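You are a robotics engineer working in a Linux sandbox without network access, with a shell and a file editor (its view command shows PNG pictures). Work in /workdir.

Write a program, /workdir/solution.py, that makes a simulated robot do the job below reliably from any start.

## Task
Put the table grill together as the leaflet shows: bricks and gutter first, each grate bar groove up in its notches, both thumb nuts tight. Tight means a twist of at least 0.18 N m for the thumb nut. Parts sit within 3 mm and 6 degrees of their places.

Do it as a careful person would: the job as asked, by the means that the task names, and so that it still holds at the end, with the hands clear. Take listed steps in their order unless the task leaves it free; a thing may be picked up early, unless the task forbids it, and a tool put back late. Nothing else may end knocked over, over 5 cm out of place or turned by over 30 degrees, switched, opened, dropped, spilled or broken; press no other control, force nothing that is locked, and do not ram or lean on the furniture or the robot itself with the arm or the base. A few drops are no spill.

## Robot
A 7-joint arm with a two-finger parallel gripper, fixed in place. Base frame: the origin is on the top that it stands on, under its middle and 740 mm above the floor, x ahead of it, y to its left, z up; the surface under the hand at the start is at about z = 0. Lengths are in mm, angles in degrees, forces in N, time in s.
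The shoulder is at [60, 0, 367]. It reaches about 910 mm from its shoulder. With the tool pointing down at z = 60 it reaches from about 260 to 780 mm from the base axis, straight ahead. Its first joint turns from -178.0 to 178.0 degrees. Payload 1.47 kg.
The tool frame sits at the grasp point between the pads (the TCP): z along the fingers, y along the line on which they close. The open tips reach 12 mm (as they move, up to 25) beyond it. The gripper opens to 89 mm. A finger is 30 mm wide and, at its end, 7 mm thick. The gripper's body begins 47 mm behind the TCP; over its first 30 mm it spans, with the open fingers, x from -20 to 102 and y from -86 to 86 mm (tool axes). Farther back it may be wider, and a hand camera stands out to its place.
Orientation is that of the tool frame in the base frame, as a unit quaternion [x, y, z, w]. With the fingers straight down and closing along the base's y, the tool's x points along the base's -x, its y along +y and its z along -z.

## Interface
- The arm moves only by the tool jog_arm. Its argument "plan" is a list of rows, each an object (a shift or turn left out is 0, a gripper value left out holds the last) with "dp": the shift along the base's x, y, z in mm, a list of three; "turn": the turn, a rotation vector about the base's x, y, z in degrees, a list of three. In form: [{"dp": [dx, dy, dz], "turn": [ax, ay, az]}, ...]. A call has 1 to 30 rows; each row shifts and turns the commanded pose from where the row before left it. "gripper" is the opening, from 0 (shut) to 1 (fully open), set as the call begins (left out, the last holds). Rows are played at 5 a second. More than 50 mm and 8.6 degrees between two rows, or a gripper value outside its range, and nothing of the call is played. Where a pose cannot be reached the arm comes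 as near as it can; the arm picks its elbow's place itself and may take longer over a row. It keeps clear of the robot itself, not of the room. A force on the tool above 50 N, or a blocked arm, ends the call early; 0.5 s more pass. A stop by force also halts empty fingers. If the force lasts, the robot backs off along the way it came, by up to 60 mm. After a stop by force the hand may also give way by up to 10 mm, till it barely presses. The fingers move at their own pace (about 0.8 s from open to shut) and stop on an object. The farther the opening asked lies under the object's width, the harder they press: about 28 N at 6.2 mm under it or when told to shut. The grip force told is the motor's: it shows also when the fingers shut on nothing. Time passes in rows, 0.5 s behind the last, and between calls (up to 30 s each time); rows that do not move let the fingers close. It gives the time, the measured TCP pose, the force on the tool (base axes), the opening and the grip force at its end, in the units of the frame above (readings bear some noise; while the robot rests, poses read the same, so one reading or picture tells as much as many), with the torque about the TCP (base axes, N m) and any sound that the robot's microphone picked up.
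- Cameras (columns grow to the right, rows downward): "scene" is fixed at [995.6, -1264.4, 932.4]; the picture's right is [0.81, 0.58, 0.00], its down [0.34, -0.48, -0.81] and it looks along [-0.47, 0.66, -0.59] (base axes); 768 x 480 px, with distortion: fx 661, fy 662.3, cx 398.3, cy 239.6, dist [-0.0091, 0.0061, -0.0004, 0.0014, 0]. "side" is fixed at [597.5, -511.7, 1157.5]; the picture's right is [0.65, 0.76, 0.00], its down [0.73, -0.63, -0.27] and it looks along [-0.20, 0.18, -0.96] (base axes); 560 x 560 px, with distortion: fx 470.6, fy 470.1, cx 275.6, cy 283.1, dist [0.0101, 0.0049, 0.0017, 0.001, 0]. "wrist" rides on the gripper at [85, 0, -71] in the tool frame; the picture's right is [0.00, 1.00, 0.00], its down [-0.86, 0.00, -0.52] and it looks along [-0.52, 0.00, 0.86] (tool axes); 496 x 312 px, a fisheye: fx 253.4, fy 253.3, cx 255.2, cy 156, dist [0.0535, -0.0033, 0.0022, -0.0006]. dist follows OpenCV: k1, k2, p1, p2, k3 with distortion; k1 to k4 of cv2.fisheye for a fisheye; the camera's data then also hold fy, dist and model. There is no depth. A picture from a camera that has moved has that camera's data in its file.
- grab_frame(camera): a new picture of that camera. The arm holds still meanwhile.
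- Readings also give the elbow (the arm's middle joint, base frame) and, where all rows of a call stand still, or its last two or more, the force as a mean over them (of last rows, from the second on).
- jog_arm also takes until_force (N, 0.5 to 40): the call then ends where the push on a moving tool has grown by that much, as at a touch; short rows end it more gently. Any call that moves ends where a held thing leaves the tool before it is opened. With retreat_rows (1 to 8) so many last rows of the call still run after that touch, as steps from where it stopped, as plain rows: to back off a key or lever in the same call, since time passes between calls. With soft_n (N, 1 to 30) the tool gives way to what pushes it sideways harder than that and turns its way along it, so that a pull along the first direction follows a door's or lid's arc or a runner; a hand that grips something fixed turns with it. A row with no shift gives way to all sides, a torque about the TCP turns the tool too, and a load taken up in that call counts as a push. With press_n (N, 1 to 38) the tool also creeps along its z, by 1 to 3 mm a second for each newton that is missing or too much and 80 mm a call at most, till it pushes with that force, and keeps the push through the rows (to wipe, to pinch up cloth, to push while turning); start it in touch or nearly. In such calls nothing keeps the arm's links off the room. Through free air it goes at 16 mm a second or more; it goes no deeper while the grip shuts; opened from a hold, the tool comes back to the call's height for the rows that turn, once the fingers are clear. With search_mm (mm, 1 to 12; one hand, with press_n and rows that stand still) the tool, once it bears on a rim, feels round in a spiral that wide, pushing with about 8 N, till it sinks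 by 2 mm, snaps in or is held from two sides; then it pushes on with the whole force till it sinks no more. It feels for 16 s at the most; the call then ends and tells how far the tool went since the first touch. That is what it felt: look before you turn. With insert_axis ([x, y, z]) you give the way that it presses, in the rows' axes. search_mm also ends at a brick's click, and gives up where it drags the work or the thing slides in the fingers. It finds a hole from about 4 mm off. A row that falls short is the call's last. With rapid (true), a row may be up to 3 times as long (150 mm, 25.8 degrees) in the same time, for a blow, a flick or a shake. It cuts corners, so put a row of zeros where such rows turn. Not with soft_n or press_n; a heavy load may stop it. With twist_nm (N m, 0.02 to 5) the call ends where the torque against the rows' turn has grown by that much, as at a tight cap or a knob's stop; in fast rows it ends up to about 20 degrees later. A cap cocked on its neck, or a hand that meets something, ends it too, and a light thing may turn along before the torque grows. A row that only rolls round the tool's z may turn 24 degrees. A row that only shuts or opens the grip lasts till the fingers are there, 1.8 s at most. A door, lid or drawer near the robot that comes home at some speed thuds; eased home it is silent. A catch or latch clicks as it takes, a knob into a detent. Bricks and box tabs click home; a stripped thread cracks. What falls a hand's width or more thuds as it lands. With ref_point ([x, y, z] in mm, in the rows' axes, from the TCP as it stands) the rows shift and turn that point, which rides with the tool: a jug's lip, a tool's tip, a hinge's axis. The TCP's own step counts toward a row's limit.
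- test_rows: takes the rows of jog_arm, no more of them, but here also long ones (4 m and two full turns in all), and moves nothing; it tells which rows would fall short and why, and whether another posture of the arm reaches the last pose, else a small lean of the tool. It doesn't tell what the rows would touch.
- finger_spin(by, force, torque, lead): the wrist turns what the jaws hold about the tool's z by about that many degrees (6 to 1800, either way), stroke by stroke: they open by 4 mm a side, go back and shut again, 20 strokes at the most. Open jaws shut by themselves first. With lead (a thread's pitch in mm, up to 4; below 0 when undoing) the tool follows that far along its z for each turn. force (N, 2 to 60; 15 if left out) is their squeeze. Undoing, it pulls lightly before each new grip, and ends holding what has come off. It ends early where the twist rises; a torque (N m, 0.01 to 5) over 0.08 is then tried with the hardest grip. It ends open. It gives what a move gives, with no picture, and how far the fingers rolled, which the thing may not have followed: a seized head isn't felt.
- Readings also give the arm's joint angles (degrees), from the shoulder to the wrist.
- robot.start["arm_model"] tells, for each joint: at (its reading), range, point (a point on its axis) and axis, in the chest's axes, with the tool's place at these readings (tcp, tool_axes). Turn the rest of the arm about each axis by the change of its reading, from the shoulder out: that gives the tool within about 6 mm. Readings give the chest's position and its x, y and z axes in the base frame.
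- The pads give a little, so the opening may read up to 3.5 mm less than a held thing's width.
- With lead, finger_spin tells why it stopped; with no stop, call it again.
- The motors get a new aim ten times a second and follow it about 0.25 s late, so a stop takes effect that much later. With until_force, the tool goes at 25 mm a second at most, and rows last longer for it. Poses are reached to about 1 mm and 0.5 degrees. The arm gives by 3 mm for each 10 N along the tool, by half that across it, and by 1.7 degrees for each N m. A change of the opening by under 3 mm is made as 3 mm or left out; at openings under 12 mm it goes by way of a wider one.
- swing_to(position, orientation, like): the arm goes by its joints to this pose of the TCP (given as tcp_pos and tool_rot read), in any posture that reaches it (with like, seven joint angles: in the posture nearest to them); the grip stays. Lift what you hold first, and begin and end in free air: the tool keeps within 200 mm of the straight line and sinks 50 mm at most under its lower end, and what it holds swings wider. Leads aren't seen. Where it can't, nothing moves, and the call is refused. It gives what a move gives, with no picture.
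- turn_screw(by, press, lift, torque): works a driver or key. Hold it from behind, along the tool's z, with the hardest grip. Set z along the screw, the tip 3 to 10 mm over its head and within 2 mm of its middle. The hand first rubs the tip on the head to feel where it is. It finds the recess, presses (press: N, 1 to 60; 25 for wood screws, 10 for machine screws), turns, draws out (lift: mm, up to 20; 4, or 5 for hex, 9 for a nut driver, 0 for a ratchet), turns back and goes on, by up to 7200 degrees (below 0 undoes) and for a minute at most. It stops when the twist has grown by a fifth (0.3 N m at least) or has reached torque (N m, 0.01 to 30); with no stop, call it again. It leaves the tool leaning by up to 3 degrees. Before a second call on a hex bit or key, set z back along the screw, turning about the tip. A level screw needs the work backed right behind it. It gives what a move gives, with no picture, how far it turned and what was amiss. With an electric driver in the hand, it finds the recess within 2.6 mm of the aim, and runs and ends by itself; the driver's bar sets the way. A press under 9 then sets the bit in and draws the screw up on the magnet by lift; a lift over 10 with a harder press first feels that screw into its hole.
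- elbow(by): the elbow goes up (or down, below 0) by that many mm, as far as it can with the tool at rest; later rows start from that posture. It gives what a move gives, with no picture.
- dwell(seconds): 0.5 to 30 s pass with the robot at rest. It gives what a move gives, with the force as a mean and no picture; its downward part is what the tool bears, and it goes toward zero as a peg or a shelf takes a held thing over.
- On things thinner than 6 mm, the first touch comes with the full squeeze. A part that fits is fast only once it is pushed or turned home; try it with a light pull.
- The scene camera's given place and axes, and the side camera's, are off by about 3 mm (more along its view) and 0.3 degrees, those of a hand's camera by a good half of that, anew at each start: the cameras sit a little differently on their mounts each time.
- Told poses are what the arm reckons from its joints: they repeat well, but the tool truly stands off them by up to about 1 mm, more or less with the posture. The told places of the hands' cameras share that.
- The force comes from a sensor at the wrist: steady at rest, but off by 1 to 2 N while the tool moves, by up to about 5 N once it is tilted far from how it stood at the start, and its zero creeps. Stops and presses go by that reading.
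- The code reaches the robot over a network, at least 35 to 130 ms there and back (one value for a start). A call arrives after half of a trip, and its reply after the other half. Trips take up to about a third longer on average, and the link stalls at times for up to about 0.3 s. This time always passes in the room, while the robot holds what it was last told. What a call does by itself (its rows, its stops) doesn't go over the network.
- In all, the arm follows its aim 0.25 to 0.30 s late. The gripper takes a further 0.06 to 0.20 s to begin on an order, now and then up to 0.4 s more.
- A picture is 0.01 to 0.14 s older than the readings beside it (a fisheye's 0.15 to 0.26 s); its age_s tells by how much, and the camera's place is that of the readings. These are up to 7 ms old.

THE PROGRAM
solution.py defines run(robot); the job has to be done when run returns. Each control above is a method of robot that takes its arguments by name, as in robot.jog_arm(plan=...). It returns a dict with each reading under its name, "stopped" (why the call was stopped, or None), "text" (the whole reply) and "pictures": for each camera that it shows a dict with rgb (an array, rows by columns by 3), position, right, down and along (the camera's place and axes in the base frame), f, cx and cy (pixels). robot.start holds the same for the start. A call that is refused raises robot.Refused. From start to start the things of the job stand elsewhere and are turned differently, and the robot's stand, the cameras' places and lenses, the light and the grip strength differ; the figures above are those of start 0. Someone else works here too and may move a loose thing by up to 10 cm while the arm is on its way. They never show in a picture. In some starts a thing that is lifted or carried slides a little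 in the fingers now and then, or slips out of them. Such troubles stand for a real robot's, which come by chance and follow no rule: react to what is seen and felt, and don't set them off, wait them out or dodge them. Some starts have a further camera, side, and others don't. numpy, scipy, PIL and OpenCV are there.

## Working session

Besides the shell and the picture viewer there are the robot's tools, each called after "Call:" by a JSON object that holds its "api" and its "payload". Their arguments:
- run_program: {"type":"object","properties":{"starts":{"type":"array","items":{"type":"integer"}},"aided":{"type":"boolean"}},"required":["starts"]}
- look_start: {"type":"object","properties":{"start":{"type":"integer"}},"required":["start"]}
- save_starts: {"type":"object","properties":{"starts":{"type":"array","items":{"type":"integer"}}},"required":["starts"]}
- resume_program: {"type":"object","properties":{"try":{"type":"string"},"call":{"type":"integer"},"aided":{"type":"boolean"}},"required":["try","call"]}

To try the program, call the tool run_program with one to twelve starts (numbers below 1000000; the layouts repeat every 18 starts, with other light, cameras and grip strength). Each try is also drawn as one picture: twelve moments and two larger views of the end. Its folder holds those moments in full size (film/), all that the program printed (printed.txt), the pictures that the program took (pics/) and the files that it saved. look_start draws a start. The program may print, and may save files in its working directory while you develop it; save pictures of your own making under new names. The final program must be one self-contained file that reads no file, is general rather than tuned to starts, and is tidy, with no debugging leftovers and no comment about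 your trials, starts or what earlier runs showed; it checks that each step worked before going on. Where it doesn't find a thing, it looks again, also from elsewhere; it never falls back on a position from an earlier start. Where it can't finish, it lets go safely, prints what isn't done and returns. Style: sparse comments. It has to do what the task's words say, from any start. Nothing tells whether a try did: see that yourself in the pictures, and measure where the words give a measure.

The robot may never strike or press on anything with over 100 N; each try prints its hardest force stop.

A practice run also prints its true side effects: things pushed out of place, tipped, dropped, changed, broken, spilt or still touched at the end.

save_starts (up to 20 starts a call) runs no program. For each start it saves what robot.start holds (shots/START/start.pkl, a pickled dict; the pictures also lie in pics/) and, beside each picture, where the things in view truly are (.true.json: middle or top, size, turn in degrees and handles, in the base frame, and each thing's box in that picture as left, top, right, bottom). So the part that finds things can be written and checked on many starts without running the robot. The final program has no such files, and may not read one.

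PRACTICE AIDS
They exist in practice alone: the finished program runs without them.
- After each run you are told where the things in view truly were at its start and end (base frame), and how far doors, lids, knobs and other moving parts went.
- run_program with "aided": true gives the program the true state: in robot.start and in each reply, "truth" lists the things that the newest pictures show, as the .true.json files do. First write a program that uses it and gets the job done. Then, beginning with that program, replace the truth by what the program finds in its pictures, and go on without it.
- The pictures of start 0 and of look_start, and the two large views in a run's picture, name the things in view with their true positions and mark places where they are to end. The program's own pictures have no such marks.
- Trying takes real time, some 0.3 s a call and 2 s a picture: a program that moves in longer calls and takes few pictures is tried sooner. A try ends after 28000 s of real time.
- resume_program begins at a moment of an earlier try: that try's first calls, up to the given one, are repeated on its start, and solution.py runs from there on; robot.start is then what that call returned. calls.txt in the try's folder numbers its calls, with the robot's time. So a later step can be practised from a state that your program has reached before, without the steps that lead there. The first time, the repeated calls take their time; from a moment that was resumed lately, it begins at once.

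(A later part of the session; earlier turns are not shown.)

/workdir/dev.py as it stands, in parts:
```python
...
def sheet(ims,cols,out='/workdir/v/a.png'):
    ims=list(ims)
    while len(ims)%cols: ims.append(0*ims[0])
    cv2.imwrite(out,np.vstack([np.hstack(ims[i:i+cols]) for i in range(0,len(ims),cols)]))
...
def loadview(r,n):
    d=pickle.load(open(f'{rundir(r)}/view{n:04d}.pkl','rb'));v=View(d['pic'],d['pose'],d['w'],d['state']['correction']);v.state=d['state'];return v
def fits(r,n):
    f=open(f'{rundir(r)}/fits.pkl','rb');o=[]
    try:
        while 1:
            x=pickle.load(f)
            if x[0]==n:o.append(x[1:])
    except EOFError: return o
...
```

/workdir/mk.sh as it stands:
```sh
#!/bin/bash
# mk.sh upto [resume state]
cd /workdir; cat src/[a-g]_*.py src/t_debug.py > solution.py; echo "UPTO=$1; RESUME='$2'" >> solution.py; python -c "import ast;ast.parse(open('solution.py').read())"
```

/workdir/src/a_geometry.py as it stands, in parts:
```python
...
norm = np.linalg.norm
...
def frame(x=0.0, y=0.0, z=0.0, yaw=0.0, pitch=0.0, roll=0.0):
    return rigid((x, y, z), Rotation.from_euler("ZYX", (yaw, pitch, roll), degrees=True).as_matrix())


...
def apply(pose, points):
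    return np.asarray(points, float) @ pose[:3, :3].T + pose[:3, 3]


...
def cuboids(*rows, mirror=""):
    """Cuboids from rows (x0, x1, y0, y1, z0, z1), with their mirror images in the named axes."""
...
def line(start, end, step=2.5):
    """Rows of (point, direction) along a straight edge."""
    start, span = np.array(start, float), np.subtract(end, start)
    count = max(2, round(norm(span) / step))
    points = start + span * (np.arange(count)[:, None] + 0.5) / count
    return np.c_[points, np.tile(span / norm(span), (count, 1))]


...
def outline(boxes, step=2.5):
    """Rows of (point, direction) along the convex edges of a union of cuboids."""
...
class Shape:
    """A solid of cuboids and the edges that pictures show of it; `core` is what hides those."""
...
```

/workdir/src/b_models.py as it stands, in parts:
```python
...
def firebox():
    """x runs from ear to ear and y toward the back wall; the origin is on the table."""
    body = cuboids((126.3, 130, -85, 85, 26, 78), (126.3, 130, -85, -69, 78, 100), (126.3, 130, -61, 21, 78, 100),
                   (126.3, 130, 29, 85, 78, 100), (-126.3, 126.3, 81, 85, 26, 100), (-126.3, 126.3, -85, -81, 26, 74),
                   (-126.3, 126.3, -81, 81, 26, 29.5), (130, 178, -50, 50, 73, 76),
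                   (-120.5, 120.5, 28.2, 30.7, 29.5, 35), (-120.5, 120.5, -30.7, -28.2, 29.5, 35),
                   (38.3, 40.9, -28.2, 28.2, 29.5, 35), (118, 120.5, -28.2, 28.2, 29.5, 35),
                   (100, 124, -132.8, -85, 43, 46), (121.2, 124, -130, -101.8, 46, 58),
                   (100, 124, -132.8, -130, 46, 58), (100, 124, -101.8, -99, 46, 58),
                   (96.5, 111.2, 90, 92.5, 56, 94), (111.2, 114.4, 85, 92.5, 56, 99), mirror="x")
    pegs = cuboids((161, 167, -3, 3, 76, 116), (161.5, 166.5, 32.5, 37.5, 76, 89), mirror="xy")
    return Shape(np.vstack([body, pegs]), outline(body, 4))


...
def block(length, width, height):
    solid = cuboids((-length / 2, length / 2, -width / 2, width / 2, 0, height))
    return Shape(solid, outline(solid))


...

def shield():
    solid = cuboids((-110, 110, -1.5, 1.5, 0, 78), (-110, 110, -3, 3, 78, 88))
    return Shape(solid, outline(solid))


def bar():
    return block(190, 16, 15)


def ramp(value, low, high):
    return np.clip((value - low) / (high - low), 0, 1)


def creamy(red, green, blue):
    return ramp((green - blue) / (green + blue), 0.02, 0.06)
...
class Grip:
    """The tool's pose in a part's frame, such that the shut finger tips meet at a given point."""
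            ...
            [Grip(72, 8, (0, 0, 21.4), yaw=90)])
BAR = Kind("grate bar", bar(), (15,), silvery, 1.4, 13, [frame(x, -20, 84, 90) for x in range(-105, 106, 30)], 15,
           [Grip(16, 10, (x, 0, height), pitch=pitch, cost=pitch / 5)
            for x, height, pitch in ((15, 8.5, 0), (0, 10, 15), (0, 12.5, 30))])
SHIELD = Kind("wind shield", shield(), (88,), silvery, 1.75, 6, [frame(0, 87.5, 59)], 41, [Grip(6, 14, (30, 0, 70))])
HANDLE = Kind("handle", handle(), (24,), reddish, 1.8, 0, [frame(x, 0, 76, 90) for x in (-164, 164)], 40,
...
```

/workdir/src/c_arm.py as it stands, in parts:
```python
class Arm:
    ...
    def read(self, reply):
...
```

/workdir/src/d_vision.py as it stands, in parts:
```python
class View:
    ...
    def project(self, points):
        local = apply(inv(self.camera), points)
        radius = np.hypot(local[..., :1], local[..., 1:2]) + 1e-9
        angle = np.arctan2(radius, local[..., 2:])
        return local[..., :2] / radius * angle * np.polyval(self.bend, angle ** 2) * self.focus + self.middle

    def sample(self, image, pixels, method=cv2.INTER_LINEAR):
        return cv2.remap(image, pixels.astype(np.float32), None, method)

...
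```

```bash
cd /workdir && cat dev.py; cat src/x1.py; ls runs; ls start0/pics
```

```text
import pickle,glob,json,time,sys
SCORES=[]
for f in sorted(glob.glob('/workdir/src/[a-g]_*.py')): exec(compile(open(f).read().replace('        best[(np.abs(apply','        SCORES.append(best.max()); best[(np.abs(apply'),f,'exec'))
np.set_printoptions(precision=2,suppress=True,linewidth=200)
def survey(s,corr=np.eye(4)):
    return {d['name']:View(d['pic'],d['pose'],d['w'],corr) for d in pickle.load(open(glob.glob(f'/workdir/runs/00[89]_start{s}/survey.pkl')[0],'rb'))}
def truth(s):
    T={}
    for c in('scene','side'):
        try: t=json.load(open(f'/workdir/shots/{s}/pics/000_{c}.true.json'))['things']
        except FileNotFoundError: continue
        for x in t: T[(x['name'],tuple(x['centre']))]=x['yaw']
    return T
def xyy(p): return np.r_[p[:3,3],heading(p)]
def draw(view,items,s=2,things=()):
    im=cv2.resize(np.ascontiguousarray(view.image[:,:,::-1]).astype('u1'),None,fx=s,fy=s,interpolation=cv2.INTER_CUBIC)
    for k,(shape,pose) in enumerate(items):
        P=apply(pose,shape.edges[:,:3]);P=P[view.shows(P,[*items,*things])]
        for p in view.project(P): cv2.circle(im,tuple(np.round(p*s+(s-1)/2).astype(int)),0,[(0,255,0),(0,0,255),(255,0,255)][k%3],-1)
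    return im
def sheet(ims,cols,out='/workdir/v/a.png'):
    ims=list(ims)
    while len(ims)%cols: ims.append(0*ims[0])
    cv2.imwrite(out,np.vstack([np.hstack(ims[i:i+cols]) for i in range(0,len(ims),cols)]))
def rundir(r): return glob.glob(f'/workdir/runs/{r}*')[0] if not r.startswith('/') else r
def loadview(r,n):
    d=pickle.load(open(f'{rundir(r)}/view{n:04d}.pkl','rb'));v=View(d['pic'],d['pose'],d['w'],d['state']['correction']);v.state=d['state'];return v
def fits(r,n):
    f=open(f'{rundir(r)}/fits.pkl','rb');o=[]
    try:
        while 1:
            x=pickle.load(f)
            if x[0]==n:o.append(x[1:])
    except EOFError: return o
SH={k.name:k.shape for k in LEAFLET_ORDER};SH['box']=FIREBOX
def show(r,ns,cols=2,s=2,marks=True):
    ims=[]
    for n in ns:
        v=loadview(r,n);im=draw(v,[(SH[k],q) for k,p,q in fits(r,n)] if marks else [],s);cv2.putText(im,f'{r} {n}',(4,16),0,0.5,(0,255,255),1);ims.append(im)
    sheet(ims,cols)
def rectify(v,F,ax,val,xr,yr,res=0.2,g=0.6,grid=5):
    i,j={'z':(0,1),'u':(1,2),'v':(0,2)}[ax];k=3-i-j
    X,Y=np.meshgrid(np.arange(*xr,res),np.arange(yr[1],yr[0],-res));P=np.zeros(X.shape+(3,));P[...,i]=X;P[...,j]=Y;P[...,k]=val
    im=v.sample(v.image,v.project(apply(F,P)),cv2.INTER_CUBIC);im=np.ascontiguousarray((255*(np.clip(im,0,255)/255)**g).astype('u1')[:,:,::-1])
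    for x in range(-300,300,grid):
        for y in range(-300,300,grid):
            p=(int(round((x-xr[0])/res)),int(round((yr[1]-y)/res)));cv2.circle(im,p,0,(0,0,255),-1)
            if y==0 and x%(2*grid)==0: cv2.putText(im,str(x),(p[0]-10,im.shape[0]-3),0,0.4,(0,255,255),1)
            if x==0: cv2.putText(im,str(y),(0,p[1]+4),0,0.4,(0,255,255),1)
    return im
if __name__=='__main__': show(sys.argv[1],[int(x) for x in sys.argv[3:]],2 if sys.argv[2]!='s' else 3,2 if sys.argv[2]!='s' else 1,sys.argv[2]=='m')

def eye(job,u,v,z,yaw,pitch): return job.box@downward(u,v,z,yaw,pitch)@inv(frame(*CAMERA_PLACE))
def run(robot):
    job=restore(Proxy(robot),RESUME);a=job.arm;a.aim=a.pose;NCALL[0]=500
    a.move(raised(a.pose,40),opening=88)
    for p in [(40,-20,170,0,-30),(70,-20,160,0,-40),(-105,-260,150,-90,-40),(10,-140,160,-45,-35)]:
        t=eye(job,*p); t=raised(t,max(0,135-t[2,3]))
        try: a.swing(raised(t,70));job.look(t);a.swing(raised(t,70))
        except Trouble as e: print(p,e)
002_start0
003_start0
004_start0
005_start0
005_start3
006_start0
007_start0
008_start0
008_start1
008_start2
008_start3
008_start4
008_start5
008_start6
008_start7
008_start8
009_start10
009_start11
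009_start12
009_start13
009_start14
009_start15
009_start16
009_start17
009_start9
010_start0
011_start0
012_start0
013_start0
014_start0
000_scene.json
000_scene.png
000_side.json
000_side.png
000_wrist.json
000_wrist.png
```

View /workdir/start0/pics/000_scene.png

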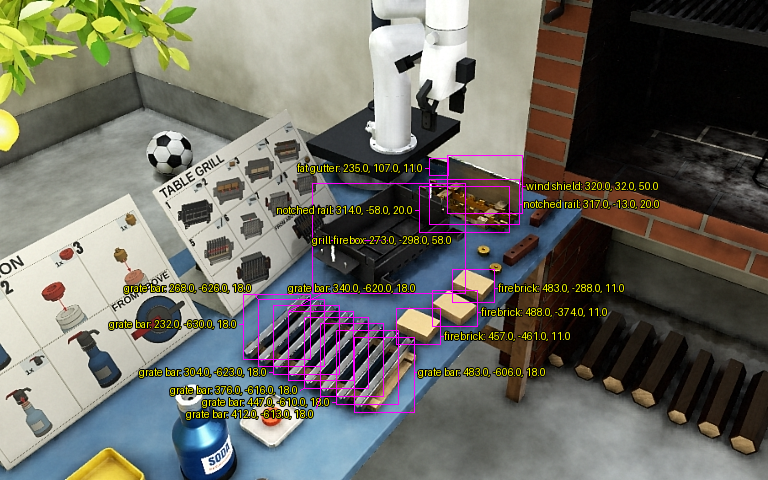

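View /workdir/start0/pics/000_side.png

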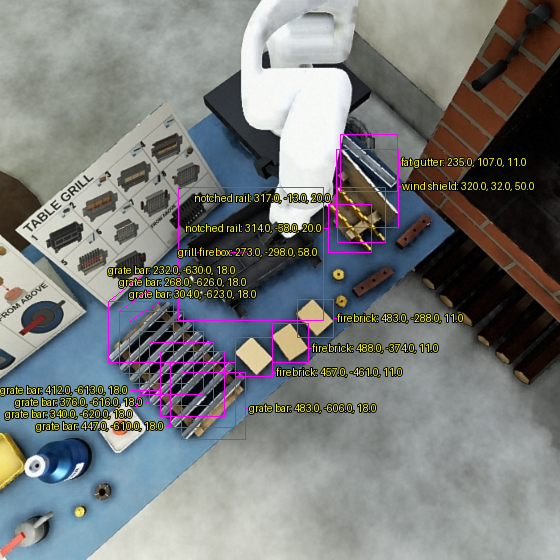

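```bash
cd /workdir && ls runs/012_start0 runs/013_start0 runs/014_start0 | head -150 | tr '\n' ' '; cat shots/0/pics/000_side.true.json | head -c 2500
```

```text
runs/012_start0: calls.txt film film.png fits.pkl log.txt pics printed.txt solution.py state0171.pkl state0189.pkl state0225.pkl state0243.pkl state0261.pkl state0279.pkl state0297.pkl state0315.pkl view0157.pkl view0165.pkl view0171.pkl view0175.pkl view0183.pkl view0189.pkl view0193.pkl view0201.pkl view0207.pkl view0213.pkl view0219.pkl view0225.pkl view0229.pkl view0237.pkl view0243.pkl view0247.pkl view0255.pkl view0261.pkl view0265.pkl view0273.pkl view0279.pkl view0283.pkl view0291.pkl view0297.pkl view0301.pkl view0309.pkl view0315.pkl view0319.pkl view0327.pkl view0333.pkl view0339.pkl view0345.pkl view0351.pkl view0357.pkl  runs/013_start0: calls.txt film film.png fits.pkl log.txt pics printed.txt solution.py view0505.pkl view0510.pkl view0515.pkl view0520.pkl view0525.pkl view0530.pkl  runs/014_start0: calls.txt film film.png fits.pkl log.txt pics printed.txt solution.py view0505.pkl view0510.pkl view0515.pkl view0520.pkl {"time_s": 0.0, "things": [{"name": "grill firebox", "centre": [273.0, -298.0, 58.0], "size": [356.0, 226.0, 116.0], "yaw": 85.0, "tilt": 0, "foot_top_z": [0.0, 116.0], "box": [178, 187, 323, 320]}, {"name": "firebrick", "centre": [457.0, -461.0, 11.0], "size": [74.0, 54.0, 22.0], "yaw": -177.0, "tilt": 0, "foot_top_z": [0.0, 22.0], "box": [235, 337, 272, 376]}, {"name": "firebrick", "centre": [488.0, -374.0, 11.0], "size": [74.0, 54.0, 22.0], "yaw": 174.0, "tilt": 0, "foot_top_z": [0.0, 22.0], "box": [272, 323, 308, 362]}, {"name": "firebrick", "centre": [483.0, -288.0, 11.0], "size": [74.0, 54.0, 22.0], "yaw": -179.0, "tilt": 0, "foot_top_z": [0.0, 22.0], "box": [297, 299, 333,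 337]}, {"name": "fat gutter", "centre": [235.0, 107.0, 11.0], "size": [240.0, 26.0, 22.0], "yaw": -177.0, "tilt": 0, "foot_top_z": [0.0, 22.0], "box": [340, 134, 397, 191]}, {"name": "notched rail", "centre": [314.0, -58.0, 20.0], "size": [270.0, 6.0, 29.0], "yaw": 176.0, "tilt": 0, "foot_top_z": [6.0, 35.0], "box": [328, 204, 371, 252]}, {"name": "notched rail", "centre": [317.0, -13.0, 20.0], "size": [270.0, 6.0, 29.0], "yaw": 176.0, "tilt": 0, "foot_top_z": [6.0, 35.0], "box": [337, 187, 385, 242]}, {"name": "wind shield", "centre": [320.0, 32.0, 50.0], "size": [220.0, 8.0, 88.0], "yaw": 176.0, "tilt": 1, "foot_top_z": [6.0, 94.0], "box": [336, 149, 398, 227]}, {"name": "grate bar", "centre": [483.0, -606.0, 18.0], "size": [16.0, 190.0, 21.0], "yaw": -175.0, "tilt": 0, "foot_top_z": [7.0, 28.0], "box": [181, 372, 245, 439]}, {"name": "grate bar", "centre": [447.0, -610.0, 18.0], "size": [16.0, 190.0, 21.0], "yaw": -175.0, "tilt": 0, "foot_top_z": [7.0, 28.0], "box": [170, 362, 235, 427]}, {"name": "grate bar", "centre": [412.0, -613.0, 18.0], "size": [16.0, 190.0, 21.0], "yaw": -175.0, "tilt": 0, "foot_top_z": [7.0, 28.0], "box": [160, 351, 224, 416]}, {"name": "grate bar", "centre": [376.0, -616.0, 18.0], "size": [16.0, 190.0, 21.0], "yaw": -175.0, "tilt": 0, "foot_top_z": [7.0, 28.0], "box": [149, 342, 213, 405]}, {"name": "grate bar", "centre": [340.0, -620.0, 18.0], "size": [16.0, 190.0, 21.0], "yaw": -175.0, "tilt": 0, "foot_top_z": [7.0, 28.0], "box": [139, 331, 203, 394]}, {"name": "grate bar", "centre": [304.0, -623.0, 18.0], "size": [16.0, 190.0, 21.0], "yaw": -175.0, "tilt": 0, "foot_top_z": [7.0, 28.0], "box": [129, 321, 193, 383]}, {"name": "grate bar", "centre": [268.0, -626.0, 18.0], "size": [16.0, 190.0, 21.0], "yaw": -175.0, "tilt": 0, "foot_top_z": [7.0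, 28.0],
```

```bash
cd /workdir && python dev.py 012 n 157 165 171 319 327 333
```

```text
(no output)
```

View /workdir/v/a.png

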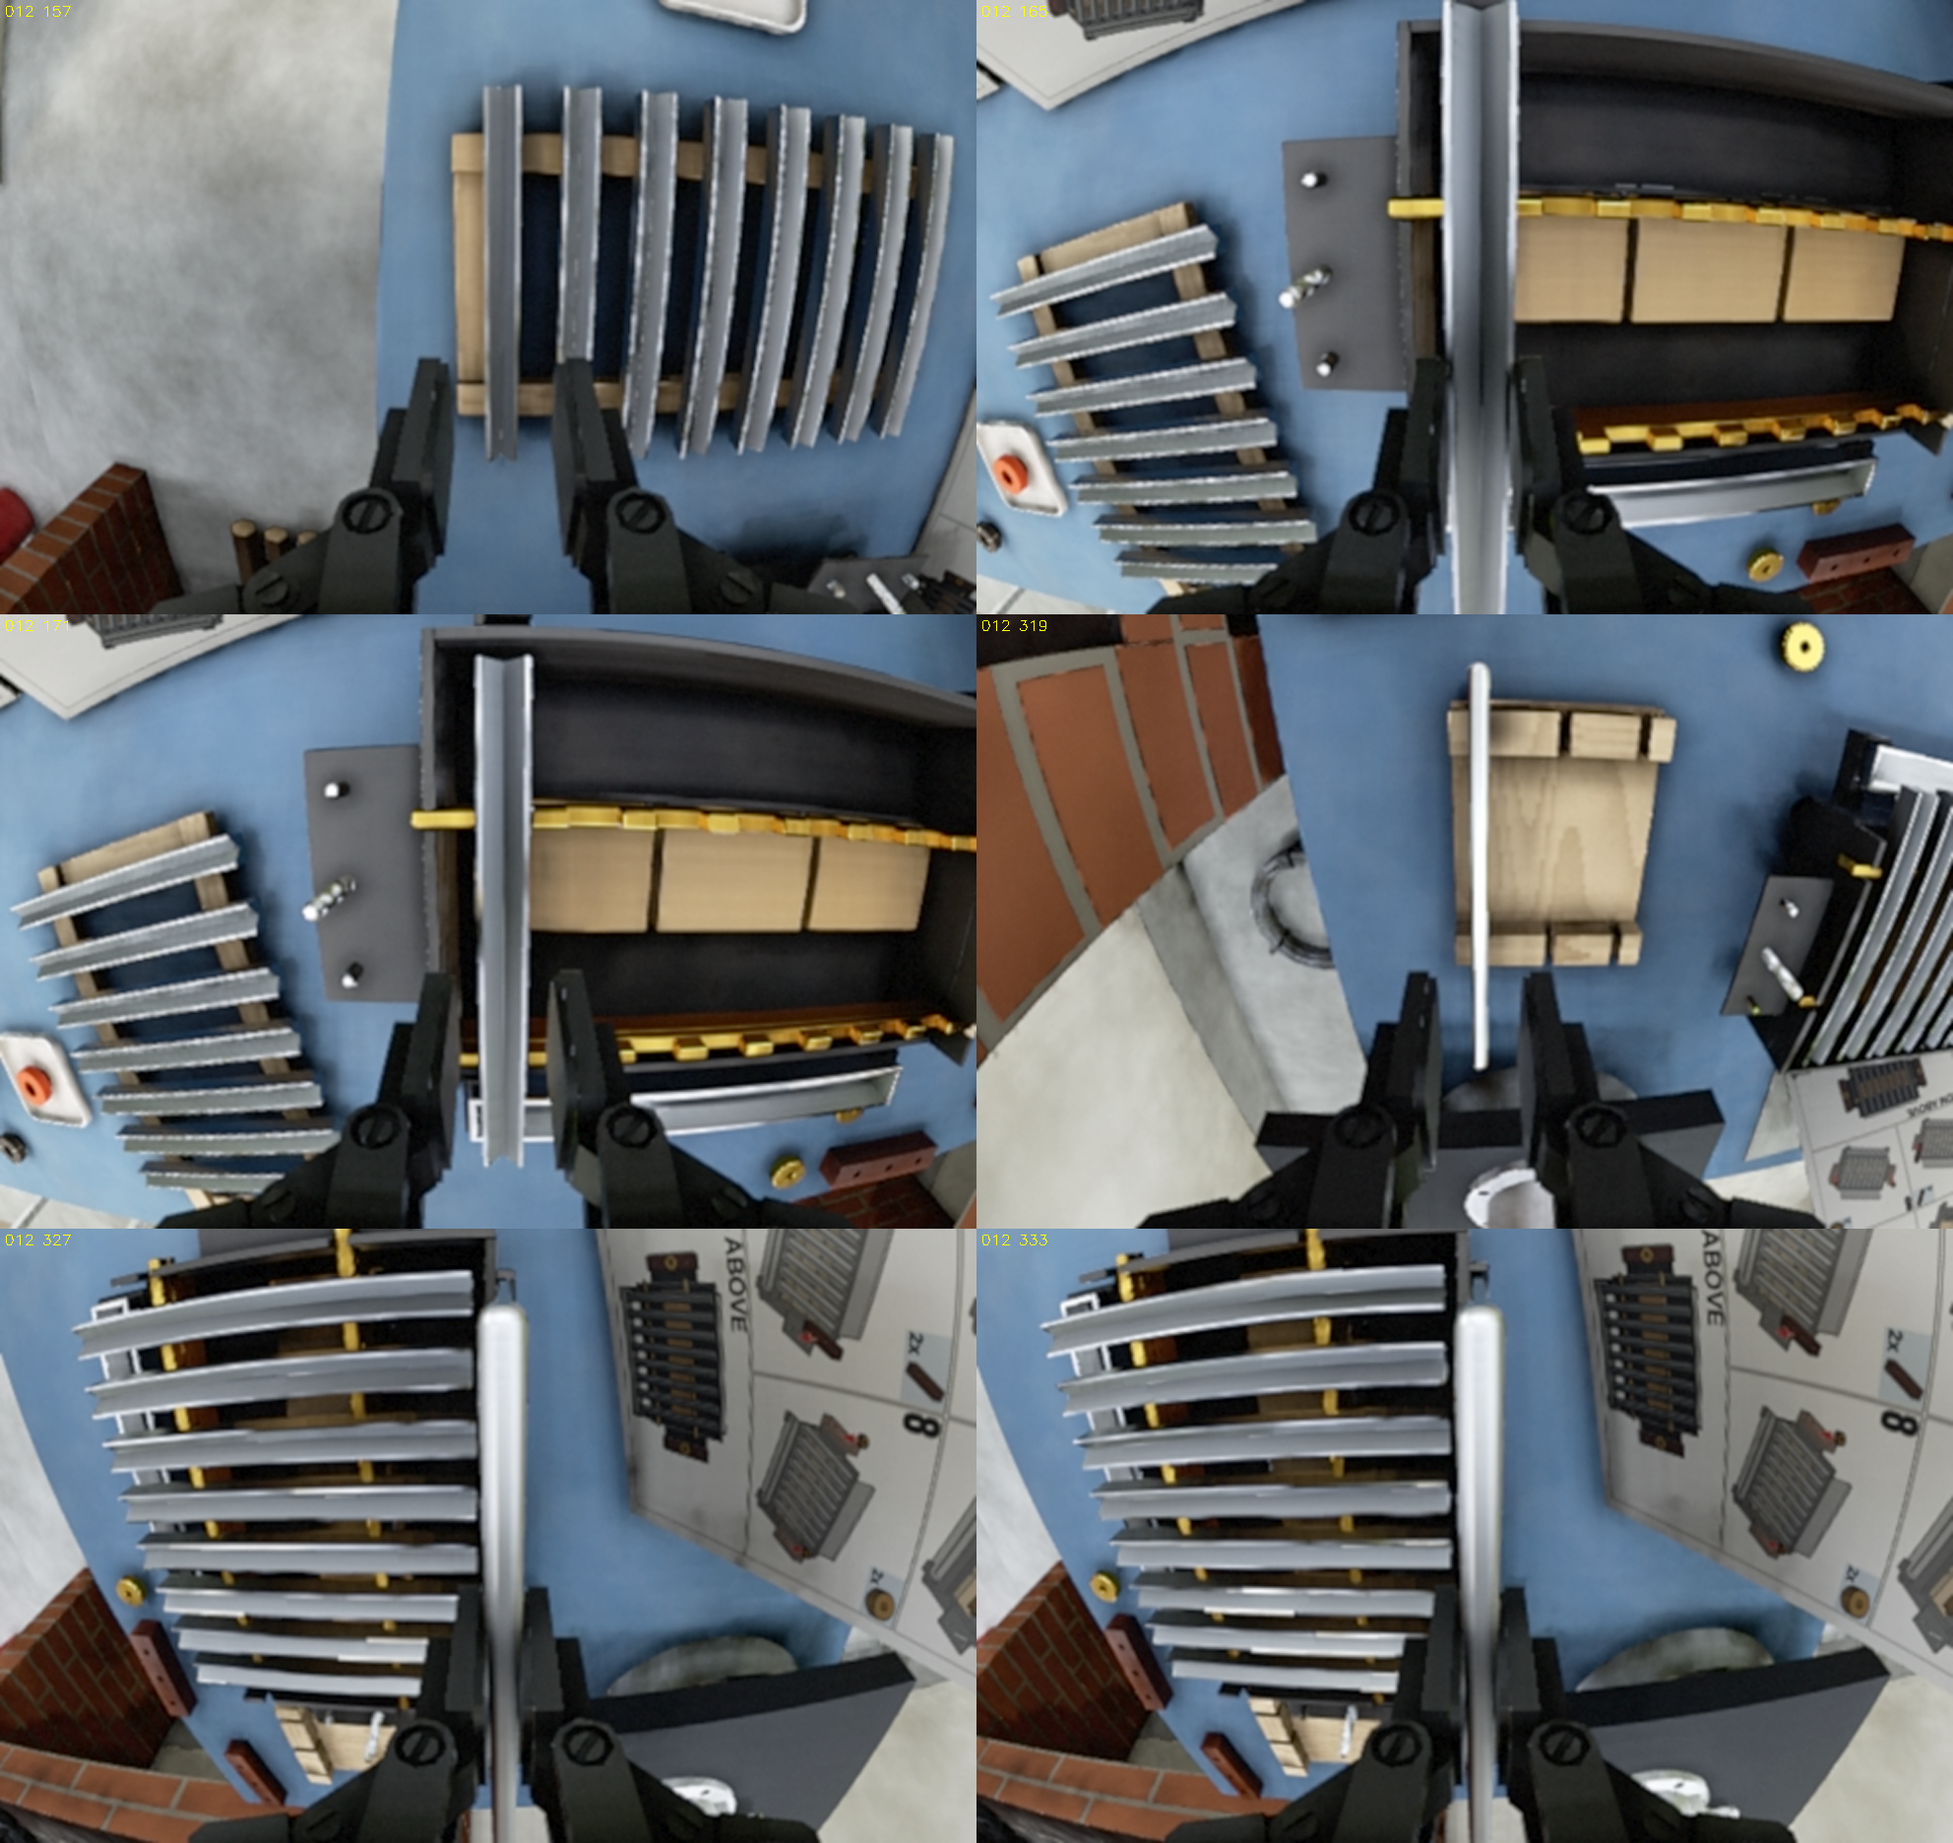

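```bash
cd /workdir && cat > t.py <<'E'
exec(open('dev.py').read().split("if __name__")[0])
ims=[]
def crop(r,n,x,y,w=24,s=8):
    v=loadview(r,n);im=v.image[max(0,y-w):max(0,y-w)+2*w,x-w:x+w,::-1].astype('u1');return cv2.resize(im,None,fx=s,fy=s,interpolation=cv2.INTER_CUBIC)
ims=[crop('012',327,256,48),crop('012',319,256,32),crop('012',319,256,226),crop('012',165,256,20),crop('012',157,256,48),crop('012',157,256,226),crop('012',171,256,26),crop('012',171,256,274)]
sheet(ims,4)
E
python t.py
```

```text
(no output)
```

View /workdir/v/a.png

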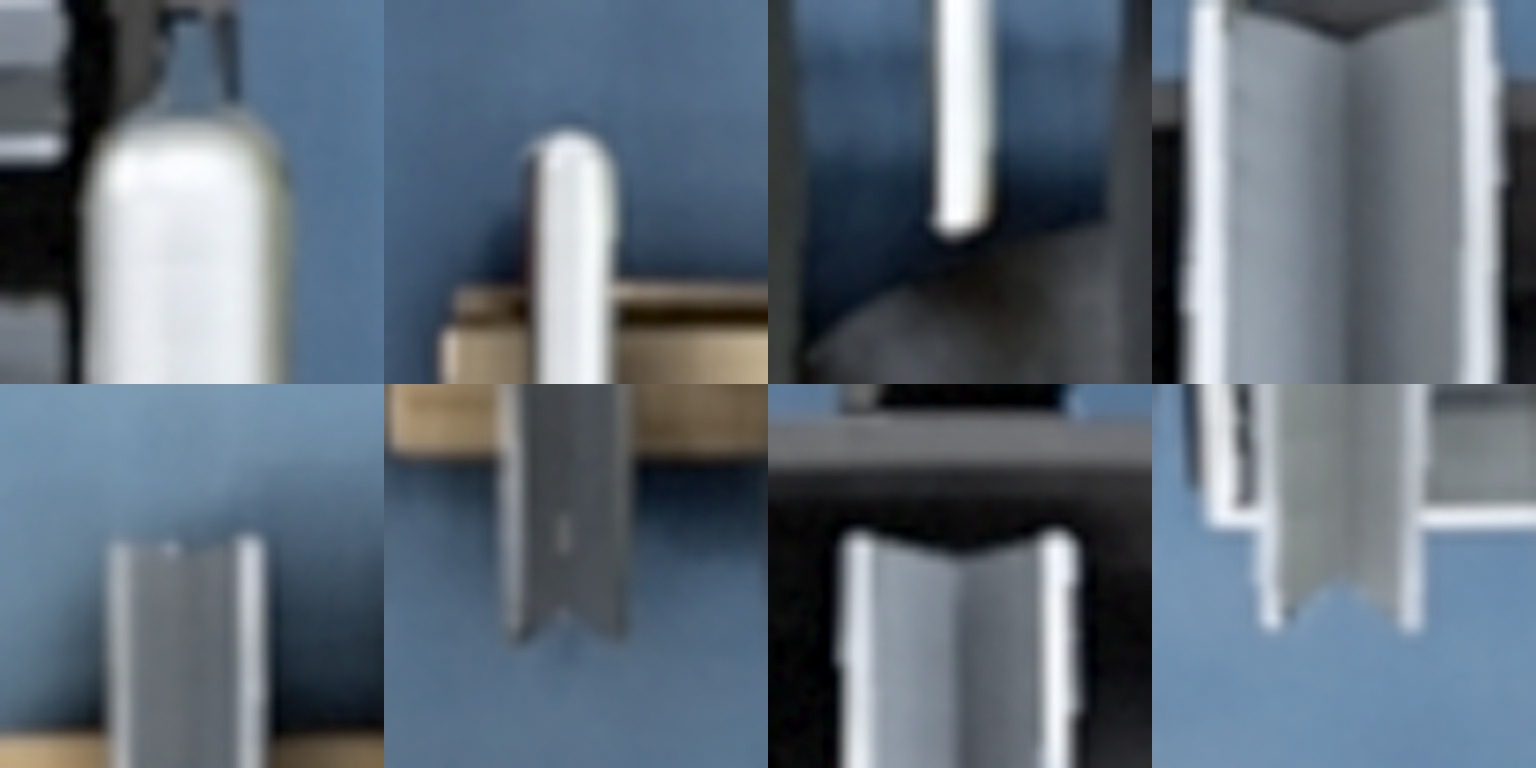

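```bash
cd /workdir && python - <<'E'
import re
p='src/b_models.py';s=open(p).read()
s=s.replace('''def shield():
    solid = cuboids((-110, 110, -1.5, 1.5, 0, 78), (-110, 110, -3, 3, 78, 88))
    return Shape(solid, outline(solid))


def bar():
    return block(190, 16, 15)
''','''def shield():
    solid = cuboids((-110, 110, -1.5, 1.5, 0, 80), (-110, 110, -4, 4, 80, 88))
    rim = [line((-106, y, 85), (106, y, 85)) for y in (-4, 4)] + [line((x, -2, 86.3), (x, 2, 86.3), 1) for x in (-110, 110)]
    plate = cuboids((-110, 110, -1.5, 1.5, 0, 80))
    return Shape(solid, np.vstack([*rim, outline(plate)]), core=np.vstack([plate, cuboids((-107, 107, -3, 3, 80, 85))]))


def bar():
    solid = cuboids((-95, 95, -8, 8, 0, 16), (-41, 41, -3, 3, -5, 0))
    core = cuboids((-95, 95, -8, 8, 0, 8), (-95, 95, 7, 8, 8, 16), mirror="y")
    edges = outline(solid[:1])
    grooves = [line((x, 0, 16 - GROOVE), (x, y, 16), 1.5) for x in (-95, 95) for y in (-6.2, 6.2)]
    return Shape(solid, np.vstack([edges[edges[:, 4] == 0], *grooves]), core)
''').replace('def bar():','GROOVE = 6\n\n\ndef bar():')
s=s.replace('''(15,), silvery, 1.4, 13, [frame(x, -20, 84, 90) for x in range(-105, 106, 30)], 15,
           [Grip(16, 10, (x, 0, height), pitch=pitch, cost=pitch / 5)
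            for x, height, pitch in ((15, 8.5, 0), (0, 10, 15), (0, 12.5, 30))])''','''(16,), silvery, 1.4, 12, [frame(x, -20, 84, 90) for x in range(-105, 106, 30)], 15,
           [Grip(16, 10, (x, 0, height), pitch=pitch, cost=pitch / 5)
            for x, height, pitch in ((22, 8.5, 0), (10, 10, 15), (0, 12.5, 30))])''')
s=s.replace('[frame(0, 87.5, 59)], 41, [Grip(6, 14, (30, 0, 70))])','[frame(0, 87.5, 65)], 35, [Grip(8, 14, (30, 0, 70))])')
s=s.replace('(96.5, 111.2, 90, 92.5, 56, 94), (111.2, 114.4, 85, 92.5, 56, 99)','(96.5, 111.2, 90, 92.5, 62, 96), (111.2, 114.4, 85, 92.5, 62, 99.5)')
open(p,'w').write(s)
E
cat > t.py <<'E'
exec(open('dev.py').read().split("if __name__")[0])
# groove depth: edge strength on the V against depth and length offset
for n in (157,171,175,189,193,207,225,229,243,261,279,297,315):
    v=loadview('012',n);f=[q for k,p,q in fits('012',n) if k=='grate bar'][0];f=f@frame(z=-1)
    g=cv2.GaussianBlur(v.image,None,0.5);dx,dy=(cv2.Sobel(g,-1,*o)/8 for o in((1,0),(0,1)))
    out=[]
    for end in(-95,95):
        best=[]
        for d in np.arange(3,10.1,0.5):
            for x in np.arange(-6,6.1,0.25):
                E=np.vstack([line((end+x,0,16-d),(end+x,y,16),0.7) for y in(-6.2,6.2)])
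                P=apply(f,E[:,:3]);px=v.project(P);t=v.project(P+E[:,3:]@f[:3,:3].T)-px;t/=norm(t,axis=1)[:,None]
                s=norm(v.sample(dx,px[None])[0]*-t[:,1:]+v.sample(dy,px[None])[0]*t[:,:1],axis=1).mean()
                best.append((s,d,x))
        out.append(max(best))
    print(n,np.array(out).ravel())
E
python t.py
```

```text
157 [10.44  3.    1.   10.76  7.5   0.5 ]
171 [13.19  7.5   2.75 73.25  7.    0.75]
175 [12.24 10.    0.   19.94  3.    0.5 ]
189 [51.47  7.5   4.5  41.55 10.    0.  ]
193 [11.76  7.   -3.25 21.71  3.   -4.  ]
207 [25.49  7.   -1.25 83.89  3.   -2.  ]
225 [51.83  7.    3.25 41.57  4.5  -0.25]
229 [20.79  6.    0.   20.45  3.    0.5 ]
243 [49.24  6.5   5.25 45.71  9.    0.  ]
261 [56.16  7.    5.25 54.53 10.    0.  ]
279 [56.27  7.    4.   33.43  3.    0.75]
297 [56.55  7.    6.   51.34  3.    0.  ]
315 [55.56  7.5   3.25 29.36  3.5   0.25]
```

```bash
cd /workdir && sed -i 's/^GROOVE = 6$/GROOVE = 7/' src/b_models.py && python - <<'E'
p='/workdir/src/b_models.py';s=open(p).read()
s=s.replace('GROOVE = 7\n\n\n','').replace('16 - GROOVE','9')
open(p,'w').write(s)
E
./mk.sh 6 /workdir/runs/012_start0/state0315.pkl
```

```text
(no output)
```

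Call:
{"api": "resume_program", "payload": {"try": "012_start0", "call": 315}}

```text
start 0: the program ran to its end; ended at 539 s after 54 calls; force stops 0; side effects: none; picture: runs/015_start0/film.png
truly, at the start (base frame, mm): grill firebox middle [273.0, -298.0, 58.0], turned 85.0 degrees; firebrick middle [457.0, -461.0, 11.0], turned -177.0 degrees; firebrick middle [488.0, -374.0, 11.0], turned 174.0 degrees; firebrick middle [483.0, -288.0, 11.0], turned -179.0 degrees; fat gutter middle [235.0, 107.0, 11.0], turned -177.0 degrees; notched rail middle [314.0, -58.0, 20.0], turned 176.0 degrees; notched rail middle [317.0, -13.0, 20.0], turned 176.0 degrees; wind shield middle [320.0, 32.0, 50.0], turned 176.0 degrees; grate bar middle [483.0, -606.0, 18.0], turned -175.0 degrees; grate bar middle [447.0, -610.0, 18.0], turned -175.0 degrees; grate bar middle [412.0, -613.0, 18.0], turned -175.0 degrees; grate bar middle [376.0, -616.0, 18.0], turned -175.0 degrees; grate bar middle [340.0, -620.0, 18.0], turned -175.0 degrees; grate bar middle [304.0, -623.0, 18.0], turned -175.0 degrees; grate bar middle [268.0, -626.0, 18.0], turned -175.0 degrees; grate bar middle [232.0, -630.0, 18.0], turned -175.0 degrees
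truly, at the end (base frame, mm): grill firebox middle [273.0, -298.0, 58.0], turned 85.0 degrees; firebrick middle [253.0, -297.0, 40.0], turned -95.0 degrees; firebrick middle [245.0, -375.0, 40.0], turned 84.0 degrees; firebrick middle [260.0, -218.0, 40.0], turned -96.0 degrees; fat gutter middle [369.0, -308.0, 57.0], turned 85.0 degrees; notched rail middle [317.0, -302.0, 79.0], turned 85.0 degrees; notched rail middle [228.0, -294.0, 79.0], turned 85.0 degrees; wind shield middle [165.0, -289.0, 109.0], turned 85.0 degrees; grate bar middle [262.0, -403.0, 90.0], turned 85.0 degrees; grate bar middle [266.0, -373.0, 90.0], turned 85.0 degrees; grate bar middle [267.0, -343.0, 90.0], turned 85.0 degrees; grate bar middle [271.0, -314.0, 90.0], turned -95.0 degrees; grate bar middle [275.0, -284.0, 90.0], turned -96.0 degrees; grate bar middle [276.0, -254.0, 90.0], turned -95.0 degrees; grate bar middle [280.0, -224.0, 90.0], turned -95.0 degrees; grate bar middle [281.0, -194.0, 90.0], turned -96.0 degrees
```

```bash
cd /workdir && cut -c1-190 runs/015_start0/log.txt
```

```text
  plan wind shield grip 0 take psi -4 give psi -95
    #316 t=459.2 jog_arm 1 {'gripper': 0.24774774774774774} p=[299.8, -195.4, 162.6] w=23.1/0.0 F=[-0.1, -0.2, 0.1] M=[0.03, -0.01, -0.01] 
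    #317 t=460.8 swing_to 0 {} p=[350.0, 30.4, 224.7] w=23.1/0.0 F=[-0.3, -0.3, 0.1] M=[0.05, -0.03, 0.0] 
    #318 t=461.8 jog_arm 2 {} p=[350.0, 30.4, 224.8] w=23.1/0.1 F=[-0.3, -0.2, 0.2] M=[0.03, -0.03, -0.01] 
  LOOK 319 aim error [ 0.17  0.09 -0.07  0.    0.   -0.  ]
  search wind shield [1.46]
  refine wind shield share 0.63 change [-1.6  -0.37 -0.    0.   -0.   -0.38] at [320.29  32.35   6.  ] -4.74
    #320 t=463.7 jog_arm 5 {} p=[350.1, 30.0, 130.2] w=23.1/0.1 F=[-0.1, -0.1, 0.3] M=[0.03, 0.0, 0.0] 
    #321 t=466.3 jog_arm 10 {'until_force': 5} p=[350.7, 30.3, 100.7] w=23.1/0.1 F=[-0.4, 0.0, 0.3] M=[0.0, -0.05, -0.01] 
    #322 t=467.9 jog_arm 3 {'gripper': 0.0} p=[350.5, 30.2, 100.6] w=8.0/28.1 F=[-0.6, -0.5, 0.3] M=[-0.01, -0.02, 0.05] 
    #323 t=469.1 jog_arm 3 {} p=[349.6, 29.9, 124.4] w=8.0/27.9 F=[-0.2, 0.0, -1.9] M=[0.01, -0.08, -0.01] 
    #324 t=470.7 jog_arm 5 {} p=[349.5, 29.8, 225.0] w=8.0/27.4 F=[-0.3, -0.2, -2.0] M=[0.02, -0.08, 0.0] 
    #325 t=473.0 swing_to 0 {} p=[163.3, -318.1, 224.7] w=8.0/28.0 F=[-0.2, 0.0, -1.7] M=[-0.05, -0.01, -0.01] 
    #326 t=474.0 jog_arm 2 {} p=[163.4, -318.1, 225.2] w=8.0/28.3 F=[-0.2, 0.0, -1.7] M=[-0.05, -0.01, 0.0] 
  LOOK 327 aim error [ 0.07  0.38  0.32 -0.39  0.1   0.06]
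  refine wind shield share 0.71 change [-0.83  0.02  0.29 -0.01 -0.54 -0.17] at [ 166.11 -287.18  130.1 ] -95.26
  refine box share 0.71 change [ 0.72 -0.13  0.   -0.   -0.    0.01] at [ 253.5  -296.31   -0.02] 84.52
    #328 t=475.3 jog_arm 2 {} p=[162.7, -318.6, 200.3] w=8.0/28.3 F=[-0.4, -0.1, -1.7] M=[-0.04, -0.04, -0.02] 
    #329 t=480.2 jog_arm 22 {'until_force': 3} p=[163.4, -318.5, 160.0] w=8.0/28.4 F=[-0.2, 0.0, -0.9] M=[0.1, -0.01, 0.0] stopped in row 22: the force on the tool chan
  inserted True [-0.48 -0.19 -0.04  0.01  0.23  0.21]
    #330 t=481.6 jog_arm 3 {'gripper': 0.16891891891891891} p=[163.4, -318.5, 160.0] w=15.1/0.0 F=[-0.2, 0.0, 0.3] M=[0.0, -0.02, -0.02] 
    #331 t=482.8 jog_arm 3 {} p=[163.5, -318.3, 225.6] w=15.1/0.1 F=[-0.1, 0.0, 0.1] M=[0.01, 0.0, -0.01] 
    #332 t=483.8 jog_arm 2 {} p=[163.6, -318.6, 225.4] w=15.1/0.0 F=[-0.4, -0.1, 0.1] M=[0.02, -0.04, -0.01] 
  LOOK 333 aim error [ 0.2  -0.1   0.34  0.    0.    0.  ]
  refine wind shield share 0.96 change [-0.49  0.1  -0.63  1.03  0.23  0.1 ] at [ 166.39 -286.97   64.32] -95.16
DONE wind shield call 333 real 198 [ 0.97  0.1  -0.66 -1.04 -0.46  0.31]
  plan handle grip 0 take psi -97 give psi 175
    #334 t=485.2 jog_arm 1 {'gripper': 0.42792792792792794} p=[163.6, -318.6, 225.3] w=38.4/0.1 F=[-0.3, -0.1, 0.0] M=[0.03, -0.03, -0.01] 
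    #335 t=487.3 swing_to 0 {} p=[509.5, -113.6, 189.0] w=38.4/0.0 F=[-0.2, 0.0, 0.3] M=[0.0, -0.01, -0.01] 
    #336 t=488.3 jog_arm 2 {} p=[509.4, -113.8, 188.9] w=38.4/0.1 F=[0.0, -0.1, 0.2] M=[0.01, 0.0, -0.01] 
  LOOK 337 aim error [-0.41  0.47 -0.12 -0.17 -0.15 -0.11]
  search handle [1.69]
  refine handle share 0.99 change [ 0.39  0.07  0.    0.    0.   -0.15] at [ 509.82 -114.67    0.  ] -97.33
    #338 t=490.2 jog_arm 6 {} p=[509.8, -115.3, 63.7] w=38.4/0.0 F=[-0.4, -0.1, 0.3] M=[0.03, -0.04, -0.01] 
    #339 t=492.8 jog_arm 10 {'until_force': 5} p=[510.1, -114.8, 34.1] w=38.4/0.0 F=[-0.1, -0.2, 0.1] M=[0.02, -0.01, -0.01] 
    #340 t=494.4 jog_arm 3 {'gripper': 0.0} p=[509.8, -114.9, 33.6] w=23.9/27.9 F=[-0.2, -0.3, 0.2] M=[0.03, -0.01, -0.01] 
    #341 t=495.6 jog_arm 3 {} p=[509.4, -114.6, 57.6] w=23.9/28.0 F=[-0.4, -0.2, -0.6] M=[0.03, -0.03, -0.02] 
    #342 t=497.4 jog_arm 6 {} p=[509.2, -114.2, 188.8] w=23.9/28.0 F=[-0.3, -0.2, -0.3] M=[0.04, -0.03, -0.01] 
    #343 t=500.0 swing_to 0 {} p=[238.4, -458.8, 188.6] w=23.9/28.1 F=[-0.3, 0.2, -0.4] M=[-0.03, -0.03, 0.01] 
    #344 t=501.8 jog_arm 2 {} p=[237.8, -459.6, 188.7] w=23.9/27.6 F=[-0.4, 0.0, -0.7] M=[0.0, -0.05, -0.01] 
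  LOOK 345 aim error [-0.05 -0.06 -0.32  0.12 -0.12  0.09]
  refine handle share 0.94 change [ 0.85  0.15 -1.27 -0.06  0.05  0.13] at [ 237.01 -459.27  155.95] 174.49
  refine box share 0.79 change [-0.21  0.34  0.    0.    0.   -0.03] at [ 253.14 -296.49   -0.02] 84.49
    #346 t=503.4 jog_arm 3 {} p=[238.7, -459.4, 153.2] w=23.9/27.5 F=[-0.4, 0.0, -0.7] M=[0.0, -0.05, -0.01] 
    #347 t=508.8 jog_arm 24 {'until_force': 3} p=[238.2, -460.1, 109.5] w=23.9/28.0 F=[-0.3, 0.0, 0.3] M=[-0.01, -0.01, -0.01] stopped in row 24: the force on the tool chan
  inserted True [-0.09  0.05  0.73 -0.2   0.17 -0.12]
    #348 t=510.1 jog_arm 3 {'gripper': 0.3490990990990991} p=[238.3, -460.0, 109.5] w=30.9/0.1 F=[-0.4, 0.0, -0.1] M=[-0.01, -0.04, -0.03] 
    #349 t=511.3 jog_arm 3 {} p=[238.4, -460.0, 187.3] w=30.9/0.1 F=[-0.4, -0.4, -0.1] M=[0.06, -0.04, -0.01] 
    #350 t=512.3 jog_arm 2 {} p=[238.3, -459.5, 187.2] w=30.9/0.0 F=[-0.2, -0.2, 0.0] M=[0.03, -0.02, -0.02] 
  LOOK 351 aim error [ 0.1   0.6  -0.56  0.    0.    0.  ]
  refine handle share 0.99 change [ 0.68 -0.43  0.39 -0.02 -0.8   0.19] at [ 236.84 -459.28   77.13] 174.56
DONE handle call 351 real 224 [ 0.6  -0.38  1.12 -0.22 -0.62  0.07]
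  plan handle grip 0 take psi -87 give psi 174
    #352 t=513.4 jog_arm 1 {'gripper': 0.42792792792792794} p=[238.4, -459.5, 187.1] w=38.0/0.1 F=[-0.3, -0.3, 0.1] M=[0.04, -0.03, -0.01] 
    #353 t=515.7 swing_to 0 {} p=[481.4, 57.9, 188.8] w=38.0/0.1 F=[-0.3, 0.1, 0.1] M=[-0.02, -0.03, -0.01] 
    #354 t=516.7 jog_arm 2 {} p=[481.1, 58.3, 188.6] w=38.0/0.0 F=[-0.4, 0.1, 0.2] M=[-0.01, -0.05, -0.01] 
  LOOK 355 aim error [-0.96 -0.89 -0.42 -0.01  0.32 -0.18]
  search handle [1.72]
  refine handle share 0.96 change [ 0.54  0.21 -0.    0.   -0.   -0.08] at [482.29  58.66   0.  ] -87.30
    #356 t=518.6 jog_arm 6 {} p=[482.8, 59.0, 64.1] w=38.0/0.1 F=[-0.4, -0.3, 0.0] M=[0.04, -0.05, -0.01] 
    #357 t=521.2 jog_arm 10 {'until_force': 5} p=[482.4, 58.8, 34.1] w=38.0/0.0 F=[-0.3, -0.1, 0.0] M=[0.01, -0.05, -0.01] 
    #358 t=522.8 jog_arm 3 {'gripper': 0.0} p=[482.5, 58.9, 34.2] w=23.9/27.8 F=[-0.1, 0.0, 0.0] M=[-0.01, -0.02, 0.0] 
    #359 t=524.0 jog_arm 3 {} p=[482.2, 58.9, 57.9] w=23.9/27.5 F=[-0.5, 0.1, -0.5] M=[-0.02, -0.06, -0.02] 
    #360 t=525.8 jog_arm 6 {} p=[480.9, 57.9, 188.7] w=23.9/27.6 F=[-0.2, 0.1, 0.1] M=[-0.01, -0.03, -0.01] 
    #361 t=527.7 swing_to 0 {} p=[268.2, -133.7, 189.1] w=23.9/27.7 F=[0.2, 0.2, -0.4] M=[-0.02, 0.05, -0.01] 
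    #362 t=528.7 jog_arm 2 {} p=[269.1, -133.1, 188.9] w=23.9/27.6 F=[-0.2, 0.1, -0.2] M=[-0.02, -0.01, 0.0] 
  LOOK 363 aim error [ 0.21  0.12 -0.12  0.01 -0.    0.24]
  refine handle share 0.95 change [ 0.62  0.14 -0.78 -0.04 -0.06 -0.  ] at [ 268.54 -132.89  155.66] 174.73
  refine box share 0.65 change [-0.18 -0.7  -0.   -0.   -0.    0.18] at [ 253.82 -296.73   -0.02] 84.67
    #364 t=530.2 jog_arm 3 {} p=[269.8, -133.6, 154.4] w=23.9/27.7 F=[-0.3, 0.1, -0.4] M=[-0.02, -0.05, -0.01] 
    #365 t=535.6 jog_arm 24 {'until_force': 3} p=[270.1, -134.1, 109.7] w=23.9/27.5 F=[-0.1, -0.1, -0.2] M=[0.01, 0.0, -0.01] stopped in row 24: the force on the tool chan
  inserted True [-0.51  0.48  0.52  0.06  0.07  0.07]
    #366 t=537.0 jog_arm 3 {'gripper': 0.3490990990990991} p=[269.6, -133.5, 109.9] w=30.9/0.1 F=[-0.2, -0.1, 0.0] M=[0.0, -0.03, -0.01] 
    #367 t=538.2 jog_arm 3 {} p=[269.6, -133.6, 189.0] w=30.9/0.1 F=[-0.1, -0.5, 0.4] M=[0.06, -0.02, -0.02] 
    #368 t=539.2 jog_arm 2 {} p=[269.5, -133.6, 188.7] w=30.9/0.1 F=[-0.2, -0.3, 0.1] M=[0.04, -0.01, -0.02] 
  LOOK 369 aim error [-0.6   0.5   0.46  0.11 -0.01  0.  ]
  refine handle share 0.98 change [ 0.33 -0.18  0.03 -0.   -0.22 -0.08] at [ 269.22 -133.74   76.49] 174.65
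DONE handle call 369 real 251 [-0.18  0.3   0.55  0.06 -0.15 -0.01]
```

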